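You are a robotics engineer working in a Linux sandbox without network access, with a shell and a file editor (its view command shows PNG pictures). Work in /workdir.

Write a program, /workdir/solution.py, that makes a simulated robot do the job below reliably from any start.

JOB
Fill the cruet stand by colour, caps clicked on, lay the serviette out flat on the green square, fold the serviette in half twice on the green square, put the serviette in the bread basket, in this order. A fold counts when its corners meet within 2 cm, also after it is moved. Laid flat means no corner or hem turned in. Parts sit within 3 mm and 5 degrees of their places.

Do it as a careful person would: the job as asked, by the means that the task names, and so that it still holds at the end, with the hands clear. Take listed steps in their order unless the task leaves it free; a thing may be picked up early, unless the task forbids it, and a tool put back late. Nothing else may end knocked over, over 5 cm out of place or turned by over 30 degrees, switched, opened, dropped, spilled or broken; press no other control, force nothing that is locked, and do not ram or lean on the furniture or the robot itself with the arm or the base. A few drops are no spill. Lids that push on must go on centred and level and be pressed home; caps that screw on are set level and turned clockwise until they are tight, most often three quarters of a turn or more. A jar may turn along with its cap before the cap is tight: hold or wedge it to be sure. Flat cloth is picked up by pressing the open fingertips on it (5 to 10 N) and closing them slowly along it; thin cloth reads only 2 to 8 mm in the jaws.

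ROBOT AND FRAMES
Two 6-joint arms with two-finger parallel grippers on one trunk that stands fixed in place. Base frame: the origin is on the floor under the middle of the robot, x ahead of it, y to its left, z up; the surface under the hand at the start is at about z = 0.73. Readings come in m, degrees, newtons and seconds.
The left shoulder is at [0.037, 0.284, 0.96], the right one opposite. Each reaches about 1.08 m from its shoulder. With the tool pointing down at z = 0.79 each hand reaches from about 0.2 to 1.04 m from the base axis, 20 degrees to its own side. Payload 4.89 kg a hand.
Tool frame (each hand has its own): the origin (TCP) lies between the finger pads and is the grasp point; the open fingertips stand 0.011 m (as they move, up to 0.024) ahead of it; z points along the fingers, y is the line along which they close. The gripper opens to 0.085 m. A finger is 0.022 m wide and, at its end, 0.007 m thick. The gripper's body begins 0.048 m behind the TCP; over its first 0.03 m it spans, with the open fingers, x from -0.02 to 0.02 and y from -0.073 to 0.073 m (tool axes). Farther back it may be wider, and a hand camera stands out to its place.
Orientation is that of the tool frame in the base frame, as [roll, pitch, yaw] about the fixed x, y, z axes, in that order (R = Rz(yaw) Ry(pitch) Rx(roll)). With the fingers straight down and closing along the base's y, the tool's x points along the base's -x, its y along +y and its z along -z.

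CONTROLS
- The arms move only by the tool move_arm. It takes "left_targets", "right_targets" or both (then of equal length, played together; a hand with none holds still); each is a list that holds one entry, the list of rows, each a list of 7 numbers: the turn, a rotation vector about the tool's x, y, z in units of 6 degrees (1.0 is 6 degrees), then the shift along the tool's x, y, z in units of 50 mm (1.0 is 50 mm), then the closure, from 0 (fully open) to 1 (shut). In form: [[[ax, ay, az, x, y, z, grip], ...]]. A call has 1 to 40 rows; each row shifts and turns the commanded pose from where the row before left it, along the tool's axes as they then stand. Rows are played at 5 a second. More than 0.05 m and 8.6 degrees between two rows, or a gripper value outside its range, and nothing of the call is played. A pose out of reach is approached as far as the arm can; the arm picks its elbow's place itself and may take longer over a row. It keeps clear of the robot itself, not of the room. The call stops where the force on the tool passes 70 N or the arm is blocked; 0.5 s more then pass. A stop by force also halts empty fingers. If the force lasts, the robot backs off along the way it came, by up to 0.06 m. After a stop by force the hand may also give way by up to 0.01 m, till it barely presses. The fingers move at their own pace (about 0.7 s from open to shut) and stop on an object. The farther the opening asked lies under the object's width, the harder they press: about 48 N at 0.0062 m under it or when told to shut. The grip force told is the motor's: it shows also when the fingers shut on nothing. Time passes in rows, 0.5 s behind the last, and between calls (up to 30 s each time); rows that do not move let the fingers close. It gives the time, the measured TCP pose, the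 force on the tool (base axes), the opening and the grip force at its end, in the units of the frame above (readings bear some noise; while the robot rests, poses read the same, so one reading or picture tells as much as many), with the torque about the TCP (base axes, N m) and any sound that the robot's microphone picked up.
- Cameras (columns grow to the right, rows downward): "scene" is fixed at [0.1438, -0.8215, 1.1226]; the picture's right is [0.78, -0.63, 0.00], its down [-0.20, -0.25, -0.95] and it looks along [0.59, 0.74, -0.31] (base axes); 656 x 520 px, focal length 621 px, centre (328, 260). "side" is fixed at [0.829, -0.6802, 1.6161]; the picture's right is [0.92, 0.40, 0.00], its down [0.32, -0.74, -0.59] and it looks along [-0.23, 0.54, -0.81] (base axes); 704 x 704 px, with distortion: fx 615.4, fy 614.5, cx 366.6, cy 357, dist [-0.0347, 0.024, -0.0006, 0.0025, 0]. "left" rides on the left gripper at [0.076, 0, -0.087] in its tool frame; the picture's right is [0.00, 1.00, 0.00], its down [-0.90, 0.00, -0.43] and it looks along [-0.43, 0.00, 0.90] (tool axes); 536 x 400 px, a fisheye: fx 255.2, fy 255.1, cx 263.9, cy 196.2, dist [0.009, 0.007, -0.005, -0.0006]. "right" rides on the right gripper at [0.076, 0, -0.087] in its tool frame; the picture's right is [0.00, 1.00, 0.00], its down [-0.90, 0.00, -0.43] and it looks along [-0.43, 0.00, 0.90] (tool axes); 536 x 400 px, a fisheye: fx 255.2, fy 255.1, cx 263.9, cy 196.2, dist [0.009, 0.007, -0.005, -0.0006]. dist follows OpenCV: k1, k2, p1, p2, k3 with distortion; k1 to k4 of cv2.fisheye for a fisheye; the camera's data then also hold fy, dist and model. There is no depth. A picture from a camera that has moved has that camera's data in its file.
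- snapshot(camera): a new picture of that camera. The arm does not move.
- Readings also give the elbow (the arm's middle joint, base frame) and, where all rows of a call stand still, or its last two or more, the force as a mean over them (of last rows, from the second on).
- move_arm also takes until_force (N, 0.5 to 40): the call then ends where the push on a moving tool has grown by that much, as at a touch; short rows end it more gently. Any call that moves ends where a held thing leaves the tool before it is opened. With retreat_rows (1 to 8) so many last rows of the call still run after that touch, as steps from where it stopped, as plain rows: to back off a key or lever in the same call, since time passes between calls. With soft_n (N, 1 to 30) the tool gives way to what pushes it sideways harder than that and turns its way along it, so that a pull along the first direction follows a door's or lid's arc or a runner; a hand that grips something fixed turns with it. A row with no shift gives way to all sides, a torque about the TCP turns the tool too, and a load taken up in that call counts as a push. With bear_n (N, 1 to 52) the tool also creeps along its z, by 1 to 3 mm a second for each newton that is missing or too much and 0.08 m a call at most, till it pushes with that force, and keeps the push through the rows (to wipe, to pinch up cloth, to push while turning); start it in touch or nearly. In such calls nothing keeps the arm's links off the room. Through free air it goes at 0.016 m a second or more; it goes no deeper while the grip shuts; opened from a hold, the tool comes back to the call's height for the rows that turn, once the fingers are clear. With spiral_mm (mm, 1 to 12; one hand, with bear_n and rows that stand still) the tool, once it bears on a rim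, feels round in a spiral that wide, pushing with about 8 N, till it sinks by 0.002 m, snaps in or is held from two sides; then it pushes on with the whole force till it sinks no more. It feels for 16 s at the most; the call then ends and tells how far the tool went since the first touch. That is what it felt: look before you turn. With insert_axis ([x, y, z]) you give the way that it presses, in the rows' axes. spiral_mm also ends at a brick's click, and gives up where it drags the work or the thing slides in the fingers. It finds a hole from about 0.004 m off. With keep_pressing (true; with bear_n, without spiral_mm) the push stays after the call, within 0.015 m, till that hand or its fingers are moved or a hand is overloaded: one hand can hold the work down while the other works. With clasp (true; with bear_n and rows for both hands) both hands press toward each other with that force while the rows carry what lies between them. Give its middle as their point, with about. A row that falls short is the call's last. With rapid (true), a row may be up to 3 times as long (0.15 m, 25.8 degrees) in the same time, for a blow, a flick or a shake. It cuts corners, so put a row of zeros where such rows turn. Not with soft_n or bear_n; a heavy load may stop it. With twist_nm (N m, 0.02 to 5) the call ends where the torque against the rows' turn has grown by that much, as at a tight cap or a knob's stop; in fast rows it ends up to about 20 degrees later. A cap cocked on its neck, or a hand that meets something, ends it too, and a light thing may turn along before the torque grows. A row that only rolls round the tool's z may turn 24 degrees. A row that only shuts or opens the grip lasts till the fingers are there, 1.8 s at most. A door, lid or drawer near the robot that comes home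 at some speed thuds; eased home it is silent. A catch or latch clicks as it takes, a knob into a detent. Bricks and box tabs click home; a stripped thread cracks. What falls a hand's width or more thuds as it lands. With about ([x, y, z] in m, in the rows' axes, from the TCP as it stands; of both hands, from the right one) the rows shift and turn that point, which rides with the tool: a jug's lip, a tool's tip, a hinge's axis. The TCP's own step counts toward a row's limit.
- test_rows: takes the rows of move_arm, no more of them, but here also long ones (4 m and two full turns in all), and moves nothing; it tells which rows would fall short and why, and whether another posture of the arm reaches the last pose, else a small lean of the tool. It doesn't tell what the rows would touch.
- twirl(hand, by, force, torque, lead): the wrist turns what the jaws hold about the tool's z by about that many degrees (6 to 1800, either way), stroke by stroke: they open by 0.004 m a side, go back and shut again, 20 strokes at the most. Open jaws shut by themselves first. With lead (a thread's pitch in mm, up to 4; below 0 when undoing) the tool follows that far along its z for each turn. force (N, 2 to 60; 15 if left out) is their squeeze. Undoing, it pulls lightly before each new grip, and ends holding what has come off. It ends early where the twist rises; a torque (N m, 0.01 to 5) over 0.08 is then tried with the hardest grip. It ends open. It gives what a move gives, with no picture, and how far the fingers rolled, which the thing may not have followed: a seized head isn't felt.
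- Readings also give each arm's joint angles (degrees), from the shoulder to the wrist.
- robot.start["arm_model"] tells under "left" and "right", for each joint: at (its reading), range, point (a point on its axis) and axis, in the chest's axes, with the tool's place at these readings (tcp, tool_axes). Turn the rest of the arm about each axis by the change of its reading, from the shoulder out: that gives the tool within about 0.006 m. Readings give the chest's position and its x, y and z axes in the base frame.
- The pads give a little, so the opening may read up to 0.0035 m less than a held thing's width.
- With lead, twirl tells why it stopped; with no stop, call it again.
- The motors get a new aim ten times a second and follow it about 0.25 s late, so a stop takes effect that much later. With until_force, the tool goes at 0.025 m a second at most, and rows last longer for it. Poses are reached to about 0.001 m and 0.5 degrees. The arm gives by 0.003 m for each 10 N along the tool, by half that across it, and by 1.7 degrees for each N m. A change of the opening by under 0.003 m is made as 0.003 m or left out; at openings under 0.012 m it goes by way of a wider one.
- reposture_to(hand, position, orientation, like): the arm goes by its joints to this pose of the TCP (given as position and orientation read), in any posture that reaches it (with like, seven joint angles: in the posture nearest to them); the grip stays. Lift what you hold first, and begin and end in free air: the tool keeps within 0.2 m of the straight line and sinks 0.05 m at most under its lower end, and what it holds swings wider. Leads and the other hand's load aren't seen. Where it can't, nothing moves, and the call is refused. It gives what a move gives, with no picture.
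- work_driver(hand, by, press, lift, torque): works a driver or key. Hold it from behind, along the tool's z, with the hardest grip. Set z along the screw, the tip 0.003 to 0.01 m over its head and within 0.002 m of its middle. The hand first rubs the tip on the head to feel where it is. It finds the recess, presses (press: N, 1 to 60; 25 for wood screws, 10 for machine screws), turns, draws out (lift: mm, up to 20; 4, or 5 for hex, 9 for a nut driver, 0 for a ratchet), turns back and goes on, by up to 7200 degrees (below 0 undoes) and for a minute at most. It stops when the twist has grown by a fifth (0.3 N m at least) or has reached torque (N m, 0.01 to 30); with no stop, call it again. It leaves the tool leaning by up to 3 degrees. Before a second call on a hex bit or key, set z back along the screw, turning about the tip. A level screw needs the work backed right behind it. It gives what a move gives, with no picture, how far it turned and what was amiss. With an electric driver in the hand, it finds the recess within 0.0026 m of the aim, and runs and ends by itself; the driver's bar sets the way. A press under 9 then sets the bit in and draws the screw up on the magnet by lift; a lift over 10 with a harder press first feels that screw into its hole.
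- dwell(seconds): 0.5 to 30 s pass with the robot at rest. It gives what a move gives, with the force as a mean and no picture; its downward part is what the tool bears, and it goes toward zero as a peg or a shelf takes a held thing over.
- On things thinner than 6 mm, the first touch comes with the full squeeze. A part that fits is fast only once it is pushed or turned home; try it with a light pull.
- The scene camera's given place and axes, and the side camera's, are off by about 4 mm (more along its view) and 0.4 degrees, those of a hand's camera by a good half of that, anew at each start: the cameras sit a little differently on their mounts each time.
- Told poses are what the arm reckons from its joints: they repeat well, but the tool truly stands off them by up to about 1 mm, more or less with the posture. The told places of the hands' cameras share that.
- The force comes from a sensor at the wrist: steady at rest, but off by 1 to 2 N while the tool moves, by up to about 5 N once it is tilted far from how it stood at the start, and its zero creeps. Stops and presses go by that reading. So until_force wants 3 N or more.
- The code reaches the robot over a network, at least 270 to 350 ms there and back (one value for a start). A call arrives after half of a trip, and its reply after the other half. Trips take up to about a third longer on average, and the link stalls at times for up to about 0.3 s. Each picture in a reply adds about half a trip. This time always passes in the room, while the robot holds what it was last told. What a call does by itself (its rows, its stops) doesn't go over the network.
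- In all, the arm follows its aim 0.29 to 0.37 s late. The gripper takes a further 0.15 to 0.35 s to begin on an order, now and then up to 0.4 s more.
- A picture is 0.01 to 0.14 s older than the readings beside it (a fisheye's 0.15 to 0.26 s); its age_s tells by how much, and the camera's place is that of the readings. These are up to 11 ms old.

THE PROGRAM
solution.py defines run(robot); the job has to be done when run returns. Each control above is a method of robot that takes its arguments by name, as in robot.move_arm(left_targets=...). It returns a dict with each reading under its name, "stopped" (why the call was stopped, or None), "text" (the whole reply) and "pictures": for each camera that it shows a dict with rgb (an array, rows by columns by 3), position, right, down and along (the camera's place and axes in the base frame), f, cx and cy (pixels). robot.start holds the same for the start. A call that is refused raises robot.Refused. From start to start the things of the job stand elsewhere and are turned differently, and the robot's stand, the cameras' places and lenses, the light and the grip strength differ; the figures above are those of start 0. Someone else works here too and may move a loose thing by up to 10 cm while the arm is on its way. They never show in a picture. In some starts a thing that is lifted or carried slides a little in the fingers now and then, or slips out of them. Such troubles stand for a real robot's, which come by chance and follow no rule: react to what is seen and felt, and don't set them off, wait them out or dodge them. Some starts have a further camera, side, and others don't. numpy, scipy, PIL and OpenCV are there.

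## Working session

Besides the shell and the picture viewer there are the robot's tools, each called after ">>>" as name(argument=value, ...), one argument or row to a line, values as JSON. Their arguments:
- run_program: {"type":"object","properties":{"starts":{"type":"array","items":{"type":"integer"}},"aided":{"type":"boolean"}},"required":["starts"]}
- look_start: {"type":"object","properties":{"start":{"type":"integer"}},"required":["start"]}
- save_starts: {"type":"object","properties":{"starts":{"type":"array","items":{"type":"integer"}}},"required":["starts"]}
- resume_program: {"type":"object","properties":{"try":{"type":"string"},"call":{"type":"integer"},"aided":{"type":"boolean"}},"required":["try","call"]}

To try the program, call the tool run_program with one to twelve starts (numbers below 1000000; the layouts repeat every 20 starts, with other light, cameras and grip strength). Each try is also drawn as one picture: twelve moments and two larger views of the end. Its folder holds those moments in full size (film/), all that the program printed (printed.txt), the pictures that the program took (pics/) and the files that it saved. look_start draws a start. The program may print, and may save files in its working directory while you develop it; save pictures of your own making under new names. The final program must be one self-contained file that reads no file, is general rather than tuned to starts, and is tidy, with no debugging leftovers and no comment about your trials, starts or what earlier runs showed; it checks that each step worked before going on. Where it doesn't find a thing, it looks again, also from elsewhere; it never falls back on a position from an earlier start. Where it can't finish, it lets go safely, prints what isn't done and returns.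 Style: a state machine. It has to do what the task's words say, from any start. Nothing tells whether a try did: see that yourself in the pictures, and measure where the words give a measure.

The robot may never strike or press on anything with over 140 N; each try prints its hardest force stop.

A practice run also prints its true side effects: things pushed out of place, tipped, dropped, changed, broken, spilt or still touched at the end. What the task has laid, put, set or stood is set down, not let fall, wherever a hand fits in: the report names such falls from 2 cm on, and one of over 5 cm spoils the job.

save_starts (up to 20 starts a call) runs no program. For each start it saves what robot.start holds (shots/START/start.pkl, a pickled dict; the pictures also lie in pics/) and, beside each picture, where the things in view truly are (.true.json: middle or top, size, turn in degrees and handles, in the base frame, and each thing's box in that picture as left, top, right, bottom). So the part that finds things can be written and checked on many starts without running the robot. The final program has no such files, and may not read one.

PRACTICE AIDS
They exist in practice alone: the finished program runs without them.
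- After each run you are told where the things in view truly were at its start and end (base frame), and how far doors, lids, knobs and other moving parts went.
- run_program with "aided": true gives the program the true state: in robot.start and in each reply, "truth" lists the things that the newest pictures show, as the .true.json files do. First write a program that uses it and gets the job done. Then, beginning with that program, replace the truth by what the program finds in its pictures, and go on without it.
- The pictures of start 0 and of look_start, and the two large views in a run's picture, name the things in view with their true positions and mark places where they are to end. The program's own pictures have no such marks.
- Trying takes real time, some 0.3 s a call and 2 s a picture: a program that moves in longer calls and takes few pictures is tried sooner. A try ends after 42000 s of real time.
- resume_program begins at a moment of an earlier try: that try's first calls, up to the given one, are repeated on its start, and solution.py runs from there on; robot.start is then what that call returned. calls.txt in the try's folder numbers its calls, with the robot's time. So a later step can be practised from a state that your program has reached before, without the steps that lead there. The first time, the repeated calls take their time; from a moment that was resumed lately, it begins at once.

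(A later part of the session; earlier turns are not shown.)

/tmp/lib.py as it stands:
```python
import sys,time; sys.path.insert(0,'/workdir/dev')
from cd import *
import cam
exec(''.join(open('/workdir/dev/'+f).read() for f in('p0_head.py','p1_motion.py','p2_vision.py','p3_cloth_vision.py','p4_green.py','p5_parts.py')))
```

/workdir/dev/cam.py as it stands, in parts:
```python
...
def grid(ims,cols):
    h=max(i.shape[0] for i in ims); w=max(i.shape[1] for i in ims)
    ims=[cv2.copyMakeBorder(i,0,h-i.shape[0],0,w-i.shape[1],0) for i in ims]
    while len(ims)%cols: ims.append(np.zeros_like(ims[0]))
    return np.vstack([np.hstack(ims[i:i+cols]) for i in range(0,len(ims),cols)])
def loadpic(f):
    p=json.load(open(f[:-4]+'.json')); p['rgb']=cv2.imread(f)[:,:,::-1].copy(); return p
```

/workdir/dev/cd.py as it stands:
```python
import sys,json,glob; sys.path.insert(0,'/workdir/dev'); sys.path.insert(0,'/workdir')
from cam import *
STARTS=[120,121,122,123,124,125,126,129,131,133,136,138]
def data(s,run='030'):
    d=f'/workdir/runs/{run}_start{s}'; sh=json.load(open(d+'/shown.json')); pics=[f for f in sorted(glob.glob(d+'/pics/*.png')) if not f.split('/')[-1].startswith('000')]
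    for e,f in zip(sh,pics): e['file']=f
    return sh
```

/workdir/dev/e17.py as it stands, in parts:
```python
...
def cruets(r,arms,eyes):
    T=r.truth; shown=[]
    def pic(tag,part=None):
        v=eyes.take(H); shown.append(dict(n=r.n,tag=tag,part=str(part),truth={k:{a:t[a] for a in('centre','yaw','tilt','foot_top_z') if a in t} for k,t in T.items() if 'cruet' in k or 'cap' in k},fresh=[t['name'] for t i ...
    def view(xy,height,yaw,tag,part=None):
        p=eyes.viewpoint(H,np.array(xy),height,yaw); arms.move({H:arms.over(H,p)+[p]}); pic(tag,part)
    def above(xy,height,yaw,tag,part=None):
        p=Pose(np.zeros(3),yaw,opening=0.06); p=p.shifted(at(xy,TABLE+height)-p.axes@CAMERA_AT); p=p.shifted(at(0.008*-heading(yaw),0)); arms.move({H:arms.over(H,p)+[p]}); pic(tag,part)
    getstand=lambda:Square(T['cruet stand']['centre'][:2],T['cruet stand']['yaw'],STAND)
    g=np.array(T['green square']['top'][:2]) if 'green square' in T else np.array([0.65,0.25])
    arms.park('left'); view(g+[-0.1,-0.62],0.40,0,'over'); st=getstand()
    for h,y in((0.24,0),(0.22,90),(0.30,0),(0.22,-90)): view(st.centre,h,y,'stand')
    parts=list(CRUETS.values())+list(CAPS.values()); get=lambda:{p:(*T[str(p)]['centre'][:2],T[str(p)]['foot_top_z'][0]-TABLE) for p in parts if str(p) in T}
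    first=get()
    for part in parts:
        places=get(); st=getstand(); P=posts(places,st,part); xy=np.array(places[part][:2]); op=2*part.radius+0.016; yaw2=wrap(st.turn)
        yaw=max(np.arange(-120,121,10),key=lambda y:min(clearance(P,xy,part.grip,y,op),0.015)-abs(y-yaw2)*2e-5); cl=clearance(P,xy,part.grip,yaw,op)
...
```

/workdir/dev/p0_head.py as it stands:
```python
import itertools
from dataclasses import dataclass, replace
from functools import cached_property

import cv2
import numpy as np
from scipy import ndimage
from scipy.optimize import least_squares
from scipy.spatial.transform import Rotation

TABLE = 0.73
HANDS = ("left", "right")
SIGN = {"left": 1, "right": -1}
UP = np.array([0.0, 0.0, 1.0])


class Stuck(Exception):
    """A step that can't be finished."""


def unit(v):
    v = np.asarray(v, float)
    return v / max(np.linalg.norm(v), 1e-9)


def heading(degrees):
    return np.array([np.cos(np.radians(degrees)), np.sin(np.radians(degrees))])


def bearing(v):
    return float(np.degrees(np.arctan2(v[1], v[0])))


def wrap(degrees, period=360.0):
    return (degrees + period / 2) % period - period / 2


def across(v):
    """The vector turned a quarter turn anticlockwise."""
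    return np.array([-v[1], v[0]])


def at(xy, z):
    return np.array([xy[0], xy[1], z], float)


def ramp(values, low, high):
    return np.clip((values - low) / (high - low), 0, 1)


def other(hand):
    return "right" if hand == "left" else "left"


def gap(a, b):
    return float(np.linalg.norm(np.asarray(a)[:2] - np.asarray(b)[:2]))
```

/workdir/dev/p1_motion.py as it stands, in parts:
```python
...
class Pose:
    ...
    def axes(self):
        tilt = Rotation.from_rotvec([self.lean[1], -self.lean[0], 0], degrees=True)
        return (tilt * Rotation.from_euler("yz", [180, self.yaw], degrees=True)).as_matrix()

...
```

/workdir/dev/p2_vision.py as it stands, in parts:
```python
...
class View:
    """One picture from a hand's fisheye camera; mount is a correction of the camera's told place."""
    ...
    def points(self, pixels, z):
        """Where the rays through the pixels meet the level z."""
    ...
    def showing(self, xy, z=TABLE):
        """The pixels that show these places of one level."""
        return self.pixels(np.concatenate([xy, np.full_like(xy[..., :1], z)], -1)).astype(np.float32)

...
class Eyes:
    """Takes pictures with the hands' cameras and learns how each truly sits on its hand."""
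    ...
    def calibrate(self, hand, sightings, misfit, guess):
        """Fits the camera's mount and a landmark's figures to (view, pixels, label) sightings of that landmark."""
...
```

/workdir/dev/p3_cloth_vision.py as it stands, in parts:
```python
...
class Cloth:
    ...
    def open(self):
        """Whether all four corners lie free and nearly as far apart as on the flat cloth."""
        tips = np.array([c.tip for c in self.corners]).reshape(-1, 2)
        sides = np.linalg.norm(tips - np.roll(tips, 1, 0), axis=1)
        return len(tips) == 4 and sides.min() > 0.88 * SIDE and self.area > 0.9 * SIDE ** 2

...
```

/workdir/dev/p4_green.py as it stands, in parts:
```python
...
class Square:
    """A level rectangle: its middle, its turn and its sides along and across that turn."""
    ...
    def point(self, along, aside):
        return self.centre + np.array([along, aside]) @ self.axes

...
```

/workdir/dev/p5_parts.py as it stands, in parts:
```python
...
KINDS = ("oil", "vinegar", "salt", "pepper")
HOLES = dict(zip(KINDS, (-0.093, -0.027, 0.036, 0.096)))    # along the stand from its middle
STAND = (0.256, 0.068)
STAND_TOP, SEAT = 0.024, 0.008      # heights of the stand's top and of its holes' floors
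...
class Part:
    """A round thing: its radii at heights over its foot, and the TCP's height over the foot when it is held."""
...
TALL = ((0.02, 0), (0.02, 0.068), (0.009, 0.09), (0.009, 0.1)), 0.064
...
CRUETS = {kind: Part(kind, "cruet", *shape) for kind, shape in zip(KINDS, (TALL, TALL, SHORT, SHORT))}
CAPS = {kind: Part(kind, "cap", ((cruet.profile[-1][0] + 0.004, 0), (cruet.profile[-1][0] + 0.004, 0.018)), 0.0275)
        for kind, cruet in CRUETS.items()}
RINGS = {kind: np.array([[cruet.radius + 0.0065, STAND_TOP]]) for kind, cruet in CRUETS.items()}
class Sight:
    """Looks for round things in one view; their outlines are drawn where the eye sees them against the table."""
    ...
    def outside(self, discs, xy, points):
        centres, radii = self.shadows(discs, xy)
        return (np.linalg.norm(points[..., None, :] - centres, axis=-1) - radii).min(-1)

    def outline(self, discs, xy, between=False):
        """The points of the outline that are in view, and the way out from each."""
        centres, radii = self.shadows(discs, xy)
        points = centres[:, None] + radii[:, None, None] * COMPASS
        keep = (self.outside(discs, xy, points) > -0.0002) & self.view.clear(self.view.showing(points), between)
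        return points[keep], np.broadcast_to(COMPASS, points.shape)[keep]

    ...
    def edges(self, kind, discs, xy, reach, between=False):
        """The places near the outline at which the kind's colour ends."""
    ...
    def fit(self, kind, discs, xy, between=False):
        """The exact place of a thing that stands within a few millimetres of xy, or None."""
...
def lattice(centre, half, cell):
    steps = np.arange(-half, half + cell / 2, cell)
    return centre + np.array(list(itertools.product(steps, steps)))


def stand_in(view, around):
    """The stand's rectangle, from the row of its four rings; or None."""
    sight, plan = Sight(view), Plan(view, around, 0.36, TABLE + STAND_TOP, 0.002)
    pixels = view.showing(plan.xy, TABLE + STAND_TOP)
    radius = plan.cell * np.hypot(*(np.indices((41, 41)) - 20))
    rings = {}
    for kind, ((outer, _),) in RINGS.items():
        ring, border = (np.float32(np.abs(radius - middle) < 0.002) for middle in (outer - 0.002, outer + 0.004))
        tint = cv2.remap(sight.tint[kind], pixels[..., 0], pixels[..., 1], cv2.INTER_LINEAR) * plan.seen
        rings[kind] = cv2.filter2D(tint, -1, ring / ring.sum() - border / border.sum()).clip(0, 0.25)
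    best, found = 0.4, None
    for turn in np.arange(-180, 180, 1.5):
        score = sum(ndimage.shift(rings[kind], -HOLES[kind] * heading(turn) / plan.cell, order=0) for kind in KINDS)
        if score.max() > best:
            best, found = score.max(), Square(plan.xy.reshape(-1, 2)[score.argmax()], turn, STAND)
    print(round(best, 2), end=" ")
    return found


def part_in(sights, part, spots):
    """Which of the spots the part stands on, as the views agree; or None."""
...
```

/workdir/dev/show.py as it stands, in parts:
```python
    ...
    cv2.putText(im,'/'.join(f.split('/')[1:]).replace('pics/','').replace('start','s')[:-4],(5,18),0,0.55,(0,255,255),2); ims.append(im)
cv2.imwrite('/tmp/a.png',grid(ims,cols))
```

```bash
cd /workdir; sed -i 's/best, found = 0.4, None/best, found = 0.55, None/' dev/p5_parts.py
cat > /tmp/t5.py <<'E'
exec(open('/tmp/lib.py').read())
import pickle,collections
M={}; R=collections.defaultdict(list); parts={str(p):p for p in [*CRUETS.values(),*CAPS.values()]}
for s in STARTS:
    D=data(s); e=D[0]; v=View(loadpic(e['file'])); T=e['truth']; c=np.array(T['cruet stand']['centre'][:2])
    st=stand_in(v,c+[-0.08,0.05]); stand_in(View(loadpic(D[-1]['file'])),c)
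    eyes=Eyes(None); views=[View(loadpic(e['file'])) for e in D[1:5]]; sightings=[]
    for v in views:
        S=Sight(v)
        for kind in KINDS:
            xy=S.fit(kind,RINGS[kind],st.point(HOLES[kind],0))
            if xy is not None: sightings.append((v,v.showing(S.edges(kind,RINGS[kind],xy,0.002)),kind))
    shape=lambda x:Square(x[:2],np.degrees(x[2]),STAND)
    def misfit(x,view,pixels,k): return np.linalg.norm(view.points(pixels,TABLE+STAND_TOP)-shape(x).point(HOLES[k],0),axis=1)-RINGS[k][0,0]-x[3]
    x=eyes.calibrate('right',sightings,misfit,[*st.centre,np.radians(st.turn),0]); st=shape(x)
    M[s]=eyes.mount['right']
    print(s,len(sightings),np.round(np.degrees(M[s][:3]),2),np.round(M[s][3:]*1e3,1),np.round((st.centre-c)*1e3,1),round(x[3]*1e3,2))
    rng=np.random.default_rng(s)
    for e in D[5:-1]:
        if e['tag'] not in('above','pre','hover','after'): continue
        p=parts[e['part']]; v=View(loadpic(e['file']),M[s]); S=Sight(v); T=e['truth']
        if e['tag'] in('above','pre'): discs=p.discs(); xy=np.array(T[e['part']]['centre'][:2])
        else:
            discs=RINGS[p.kind]; xy=st.point(HOLES[p.kind],0)
            if p.name=='cap' or e['tag']=='after': discs=np.vstack([discs,CRUETS[p.kind].discs(SEAT)[3:]]); xy=np.array(T[p.kind+' cruet']['centre'][:2])
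        S.q=(0,0); f=S.fit(p.kind,discs,xy+0.004*heading(rng.uniform(0,360)),e['tag']=='pre')
        if f is None: print('   none',s,e['tag'],p,S.q,e['file'][-14:]); continue
        d=(f-xy)*1e3; ax=unit(v.axes[:2,0]); R[e['tag'],p.name,p.radius].append([d@across(ax),d@ax,S.q[0],S.q[1]*1e3])
        if np.hypot(*d)>1.8: print('   off',s,e['tag'],p,np.round(d,1),np.round(S.q,4),e['file'][-14:])
for k in sorted(R): a=np.array(R[k]); print(k,len(a),'mean',np.round(a.mean(0),2),'std',np.round(a.std(0),2),'minq',a[:,2].min().round(2))
pickle.dump(M,open('/tmp/M.pkl','wb'))
E
time python3 /tmp/t5.py
```

```text
0.89 0.97 120 14 [-0.13  0.13  0.04] [ 2.1  1.8 -2.1] [0.  0.3] 0.26
   off 120 pre salt cap [-1.2  1.5] [ 0.9333 -0.001 ] /141_right.png
0.89 0.99 121 15 [ 0.06 -0.09 -0.03] [-0.8  0.2 -2.2] [ 0.7 -0.1] 0.15
   off 121 pre vinegar cap [-0.4  1.9] [ 9.815e-01 -9.000e-04] /118_right.png
   none 121 pre pepper cap (0, 0) /165_right.png
0.93 0.94 122 14 [-0.13 -0.11 -0.03] [ 1.9 -0.6  2.3] [-0.4 -0.2] 0.16
   off 122 pre salt cap [-1.2  1.8] [ 0.8222 -0.001 ] /143_right.png
   off 122 pre pepper cap [0.1 2.2] [ 1.     -0.0013] /167_right.png
0.99 1.0 123 14 [-0.03  0.19  0.05] [0.5 0.6 1.8] [0.5 0.2] 0.26
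0.92 0.97 124 14 [-0.05  0.09  0.03] [-0.3 -1.2 -4.3] [ 0.8 -0.3] 0.13
   off 124 after oil cruet [1.9 0.2] [8.462e-01 4.000e-04] /033_right.png
   off 124 after vinegar cruet [ 1.4 -1.5] [1.0256e+00 3.0000e-04] /053_right.png
   off 124 pre vinegar cap [ 0.  -1.9] [ 8.462e-01 -7.000e-04] /123_right.png
0.8 0.97 125 13 [-0.06 -0.13 -0.04] [ 0.1 -2.3  1.4] [ 0.5 -0.3] 0.18
   off 125 after salt cruet [ 1.9 -0.2] [1.0278e+00 3.0000e-04] /073_right.png
   off 125 pre oil cap [-0.1 -1.9] [ 0.8704 -0.001 ] /096_right.png
   off 125 pre vinegar cap [ 0.7 -1.8] [ 0.9216 -0.001 ] /120_right.png
   off 125 pre salt cap [-0.5 -2.1] [ 0.9167 -0.001 ] /143_right.png
1.0 1.0 126 13 [-0.05 -0.03 -0.01] [-0.8  2.6  3.3] [-0.7  0.2] 0.23
   off 126 after vinegar cap [-1.3  1.3] [9.268e-01 4.000e-04] /139_right.png
   off 126 pre salt cap [-1.   2.6] [ 8.333e-01 -7.000e-04] /144_right.png
   off 126 pre pepper cap [-0.5  2. ] [ 0.9167 -0.0013] /166_right.png
0.92 0.97 129 14 [-0.08  0.11  0.04] [ 0.3 -0.1 -1.9] [ 0.8 -0. ] 0.09
   none 129 after oil cruet (0, 0) /033_right.png
   off 129 hover oil cap [ 1.  -1.9] [ 0.8158 -0.003 ] /100_right.png
   off 129 after oil cap [-0.  -2.1] [ 0.95   -0.0027] /114_right.png
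0.98 1.0 131 13 [0.07 0.   0.  ] [0.4 0.7 2.6] [-0.1  0.6] 0.26
   off 131 pre vinegar cap [0.6 1.7] [ 1.    -0.001] /120_right.png
   off 131 pre salt cap [-0.7  1.7] [ 0.8333 -0.001 ] /143_right.png
1.0 1.0 133 13 [-0.14 -0.01 -0.  ] [-2.5  0.9 -4.9] [-0.2  0.7] 0.3
   off 133 pre oil cap [-0.2  2.3] [ 0.8542 -0.0011] /096_right.png
   off 133 pre salt cap [-1.   1.7] [ 0.8889 -0.001 ] /143_right.png
   off 133 after salt cap [-2.   0.7] [1.0278e+00 3.0000e-04] /161_right.png
   off 133 pre pepper cap [-1.   1.9] [ 0.9375 -0.001 ] /166_right.png
   off 133 hover pepper cap [-0.7  1.7] [1.e+00 4.e-04] /170_right.png
0.96 0.99 136 13 [-0.33  0.2   0.05] [0.8 0.5 5. ] [-0.5 -0.2] 0.18
   off 136 pre salt cruet [  4.7 -13.9] [ 9.516e-01 -5.000e-04] /056_right.png
0.92 1.0 138 13 [-0.06 -0.09 -0.03] [ 0.4 -1.8 -1.7] [-0.6  0. ] 0.25
('above', 'cap', 0.013) 24 mean [ 0.31 -0.32  1.02 -0.31] std [0.32 0.51 0.01 0.06] minq 1.0
('above', 'cap', 0.016) 25 mean [ 0.19 -0.37  1.01 -0.41] std [0.42 0.66 0.03 0.06] minq 0.86
('above', 'cruet', 0.017) 26 mean [ 0.2  -0.35  1.01 -0.48] std [0.46 0.5  0.02 0.12] minq 0.94
('above', 'cruet', 0.02) 24 mean [ 0.02 -0.11  1.03 -0.18] std [0.45 0.41 0.01 0.07] minq 1.0
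('after', 'cap', 0.013) 24 mean [ 0.06 -0.62  0.96  0.05] std [0.6  0.52 0.05 0.6 ] minq 0.82
('after', 'cap', 0.016) 24 mean [ 0.41 -0.75  1.03  0.21] std [0.57 0.56 0.   0.09] minq 1.03
('after', 'cruet', 0.017) 24 mean [ 0.22 -0.1   1.03  0.25] std [0.62 0.73 0.   0.07] minq 1.03
('after', 'cruet', 0.02) 23 mean [ 0.22 -0.34  0.98  0.18] std [0.63 0.79 0.06 0.19] minq 0.85
('hover', 'cap', 0.013) 24 mean [ 0.02 -0.1   0.97  0.01] std [0.61 0.49 0.07 0.66] minq 0.7
('hover', 'cap', 0.016) 24 mean [ 0.16 -0.13  1.02  0.34] std [0.7  0.56 0.01 0.06] minq 1.0
('hover', 'cruet', 0.017) 24 mean [-0.1   0.24  1.02  0.36] std [0.19 0.39 0.01 0.04] minq 1.0
('hover', 'cruet', 0.02) 24 mean [-0.05  0.07  1.02  0.36] std [0.18 0.27 0.01 0.04] minq 1.0
('pre', 'cap', 0.013) 24 mean [ 1.31 -0.17  0.88 -0.99] std [0.45 0.45 0.07 0.12] minq 0.73
('pre', 'cap', 0.016) 23 mean [ 1.37 -0.33  0.9  -1.1 ] std [0.55 0.61 0.05 0.15] minq 0.81
('pre', 'cruet', 0.017) 24 mean [-0.15 -0.71  0.9  -0.67] std [2.32 1.91 0.06 0.18] minq 0.79
('pre', 'cruet', 0.02) 24 mean [ 0.33 -0.18  0.72 -0.47] std [0.47 0.5  0.06 0.21] minq 0.57
real	1m1.748s
user	1m1.095s
sys	0m0.679s
```

```bash
cd /workdir; grep -h MOVED runs/030_start1*/printed.txt; cat > /tmp/t6.py <<'E'
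exec(open('/tmp/lib.py').read())
import pickle,collections
M=pickle.load(open('/tmp/M.pkl','rb')); parts={str(p):p for p in [*CRUETS.values(),*CAPS.values()]}
acc=collections.defaultdict(list)
for s in STARTS:
    for e in data(s):
        if e['tag']!='pre': continue
        p=parts[e['part']]; v=View(loadpic(e['file']),M[s]); S=Sight(v); xy=np.array(e['truth'][e['part']]['centre'][:2])
        ed=S.edges(p.kind,p.discs(),xy,0.004,True); ax=unit(xy-v.eye[:2])
        acc[p.name,p.radius].append(np.c_[(ed-xy)@across(ax),(ed-xy)@ax]); 
        o=S.outline(p.discs(),xy,True)[0]; acc[p.name,p.radius,0]=np.c_[(o-xy)@across(ax),(o-xy)@ax]
ims=[]
for k in [k for k in acc if len(k)==2]:
    im=np.full((900,450,3),255,np.uint8); sc=6000 if k[1]==0.02 else 9000
    for q in np.vstack(acc[k]): cv2.circle(im,(int(225+q[0]*sc),int(200+q[1]*sc)),1,(255,0,0),-1)
    for q in acc[k+(0,)]: cv2.circle(im,(int(225+q[0]*sc),int(200+q[1]*sc)),2,(0,0,255),-1)
    ims.append(im)
cv2.imwrite('/tmp/a.png',grid(ims,4))
E
python3 /tmp/t6.py
```

```text
MOVED late pepper cap [ 0.027 -0.094]
MOVED late pepper cruet [ 0.027 -0.058]
MOVED late salt cruet [-0.027  0.069]
```

View /tmp/a.png

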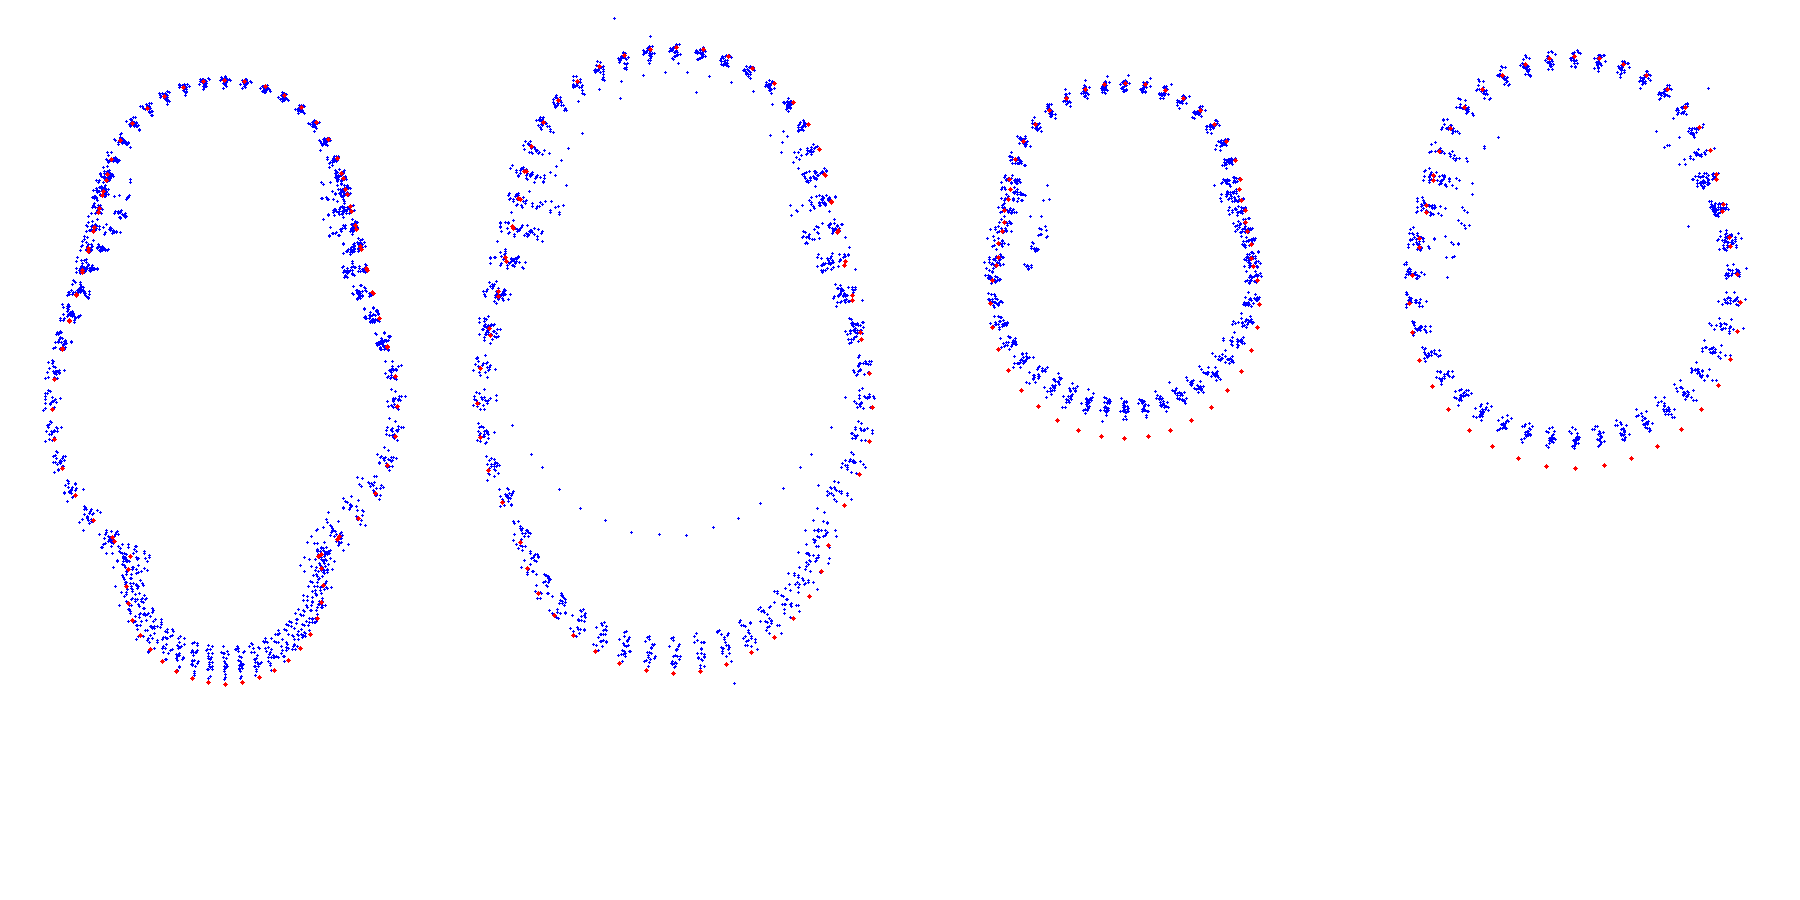

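```bash
cd /workdir; python3 - <<'E'
s=open('dev/p5_parts.py').read()
a=s.index("TALL = "); b=s.index("RINGS = ")
s=s[:a]+'''TALL = ((0.02, 0), (0.02, 0.068), (0.008, 0.09), (0.008, 0.1)), 0.064
SHORT = ((0.017, 0), (0.017, 0.04), (0.011, 0.045), (0.011, 0.055)), 0.046
CRUETS = {kind: Part(kind, "cruet", *shape) for kind, shape in zip(KINDS, (TALL, TALL, SHORT, SHORT))}
CAPS = {kind: Part(kind, "cap", ((radius, 0), (radius, 0.014), (radius - 0.003, 0.018)), 0.0275)
        for kind, radius in zip(KINDS, (0.013, 0.013, 0.016, 0.016))}
'''+s[b:]
open('dev/p5_parts.py','w').write(s)
E
python3 /tmp/t5.py | tail -16 | grep -E "pre|above"
cat > /tmp/t6.py <<'E'
exec(open('/tmp/lib.py').read())
import pickle,collections
M=pickle.load(open('/tmp/M.pkl','rb')); parts={str(p):p for p in [*CRUETS.values(),*CAPS.values()]}
for s in STARTS:
    D=data(s); T=D[0]['truth']; st=Square(T['cruet stand']['centre'][:2],T['cruet stand']['yaw'],STAND)
    sights=[Sight(View(loadpic(e['file']),M[s])) for e in (D[0],D[2],D[3],D[4])]; spots=lattice(st.centre+[-0.1,0.05],0.33,0.003); spots=spots[st.outside(spots)>0.005]
    t=time.time(); print(s,end=': '); found=[]
    for p in parts.values():
        xy=part_in(sights,p,spots); print('NONE' if xy is None else '[%.0f]'%(gap(xy,T[str(p)]['centre'])*1e3),end=' |')
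        if xy is not None: spots=spots[np.linalg.norm(spots-xy,axis=1)>p.radius+0.008]
    print(round(time.time()-t,1)); print('   again:',end=' ')
    for p in parts.values(): part_in(sights,p,spots)
    print()
E
python3 /tmp/t6.py
```

```text
('above', 'cap', 0.013) 24 mean [ 0.18 -0.33  1.02 -0.09] std [0.33 0.51 0.01 0.06] minq 0.98
('above', 'cap', 0.016) 25 mean [ 0.06 -0.38  1.02 -0.12] std [0.42 0.67 0.03 0.06] minq 0.88
('above', 'cruet', 0.017) 26 mean [ 0.2  -0.35  1.01 -0.48] std [0.46 0.5  0.02 0.12] minq 0.94
('above', 'cruet', 0.02) 24 mean [ 0.02 -0.11  1.03 -0.18] std [0.45 0.41 0.01 0.07] minq 1.0
('pre', 'cap', 0.013) 24 mean [-0.27 -0.16  0.96 -0.02] std [0.46 0.42 0.04 0.08] minq 0.9
('pre', 'cap', 0.016) 23 mean [-0.39 -0.27  0.95 -0.01] std [0.55 0.57 0.04 0.07] minq 0.87
('pre', 'cruet', 0.017) 24 mean [-0.82 -0.71  0.85 -0.28] std [2.26 1.81 0.08 0.23] minq 0.68
('pre', 'cruet', 0.02) 24 mean [-0.31 -0.24  0.73 -0.09] std [0.43 0.47 0.06 0.11] minq 0.6
120: 1105 0.51 [4] |359 0.84 [1] |259 0.45 [1] |4479 0.7 [1] |1384 0.76 [3] |175 0.97 [1] |176 0.44 [5] |4684 0.53 [0] |15.0
   again: 902 0.22 129 0.24 54 0.18 4161 0.24 1277 0.22 55 0.2 44 0.19 4559 0.3 
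121: 613 0.51 [1] |307 0.77 [2] |220 0.41 [18] |5298 0.61 [1] |628 0.81 [2] |167 0.83 [1] |114 0.25 NONE |5461 0.26 NONE |12.7
   again: 367 0.23 70 0.17 124 0.19 5116 0.23 522 0.23 69 0.22 114 0.25 5461 0.26 
122: 286 0.38 NONE |230 0.79 [3] |262 0.48 [2] |4917 0.5 [3] |388 0.93 [2] |37 0.19 NONE |178 0.34 NONE |5280 0.34 NONE |11.8
   again: 233 0.38 0 0 112 0.24 4734 0.28 291 0.36 37 0.19 178 0.34 5280 0.34 
123: 363 0.68 [1] |182 0.67 [1] |283 0.63 [0] |4848 0.71 [1] |216 0.83 [1] |147 0.7 [1] |201 0.6 [2] |5208 0.59 [3] |11.2
   again: 137 0.24 70 0.18 54 0.25 4532 0.31 106 0.22 34 0.23 57 0.28 5132 0.46 
124: 357 0.74 [1] |240 0.81 [1] |303 0.58 [1] |5147 0.75 [2] |266 0.82 [2] |214 0.94 [1] |214 0.48 [1] |5504 0.45 [259] |18.4
   again: 96 0.24 90 0.21 44 0.23 4868 0.21 152 0.23 111 0.22 65 0.24 5394 0.25 
125: 659 0.47 [0] |47 0.08 NONE |143 0.55 [1] |4075 0.54 [3] |730 0.64 [2] |79 0.75 [0] |40 0.17 NONE |4275 0.69 [1] |15.0
   again: 436 0.19 47 0.08 1 0.11 3756 0.25 624 0.24 3 0.21 40 0.17 4140 0.3 
126: 345 0.62 [6] |288 0.77 [2] |180 0.65 [2] |4776 0.72 [2] |195 0.69 [4] |139 0.66 [1] |94 0.22 NONE |5086 0.41 [257] |12.0
   again: 95 0.22 11 0.19 32 0.22 4513 0.28 90 0.23 63 0.21 94 0.22 4990 0.34 
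129: 490 0.6 [3] |66 0.05 NONE |252 0.52 [1] |5296 0.6 [2] |450 0.84 [2] |143 0.62 [0] |155 0.32 NONE |5508 0.37 NONE |12.7
   again: 281 0.27 41 0.05 85 0.25 4979 0.24 336 0.31 68 0.26 155 0.32 5508 0.37 
131: 271 0.54 [1] |253 0.81 [4] |161 0.52 [3] |3859 0.64 [2] |110 0.17 NONE |156 0.77 [2] |82 0.17 NONE |4017 0.36 NONE |9.1
   again: 35 0.22 81 0.22 6 0.16 3665 0.3 110 0.17 77 0.26 82 0.17 4017 0.36 
133: 388 0.81 [4] |82 0.09 NONE |177 0.59 [2] |4516 0.68 [1] |238 0.82 [4] |169 1.0 [2] |58 0.22 NONE |4701 0.28 NONE |11.6
   again: 146 0.26 69 0.09 22 0.19 4337 0.24 124 0.24 48 0.27 58 0.22 4701 0.28 
136: 370 0.69 [1] |342 0.94 [1] |182 0.59 [1] |4519 0.73 [0] |255 0.83 [2] |186 0.93 [2] |78 0.22 NONE |4705 0.26 NONE |10.7
   again: 115 0.26 115 0.17 17 0.22 4333 0.21 145 0.3 69 0.19 78 0.22 4705 0.26 
138: 828 0.54 [3] |91 0.19 NONE |211 0.54 [1] |4633 0.72 [1] |1004 0.79 [3] |167 1.0 [1] |126 0.27 NONE |4816 0.57 [1] |11.3
   again: 597 0.22 42 0.17 58 0.15 4249 0.23 891 0.28 54 0.38 126 0.27 4655 0.29 
```

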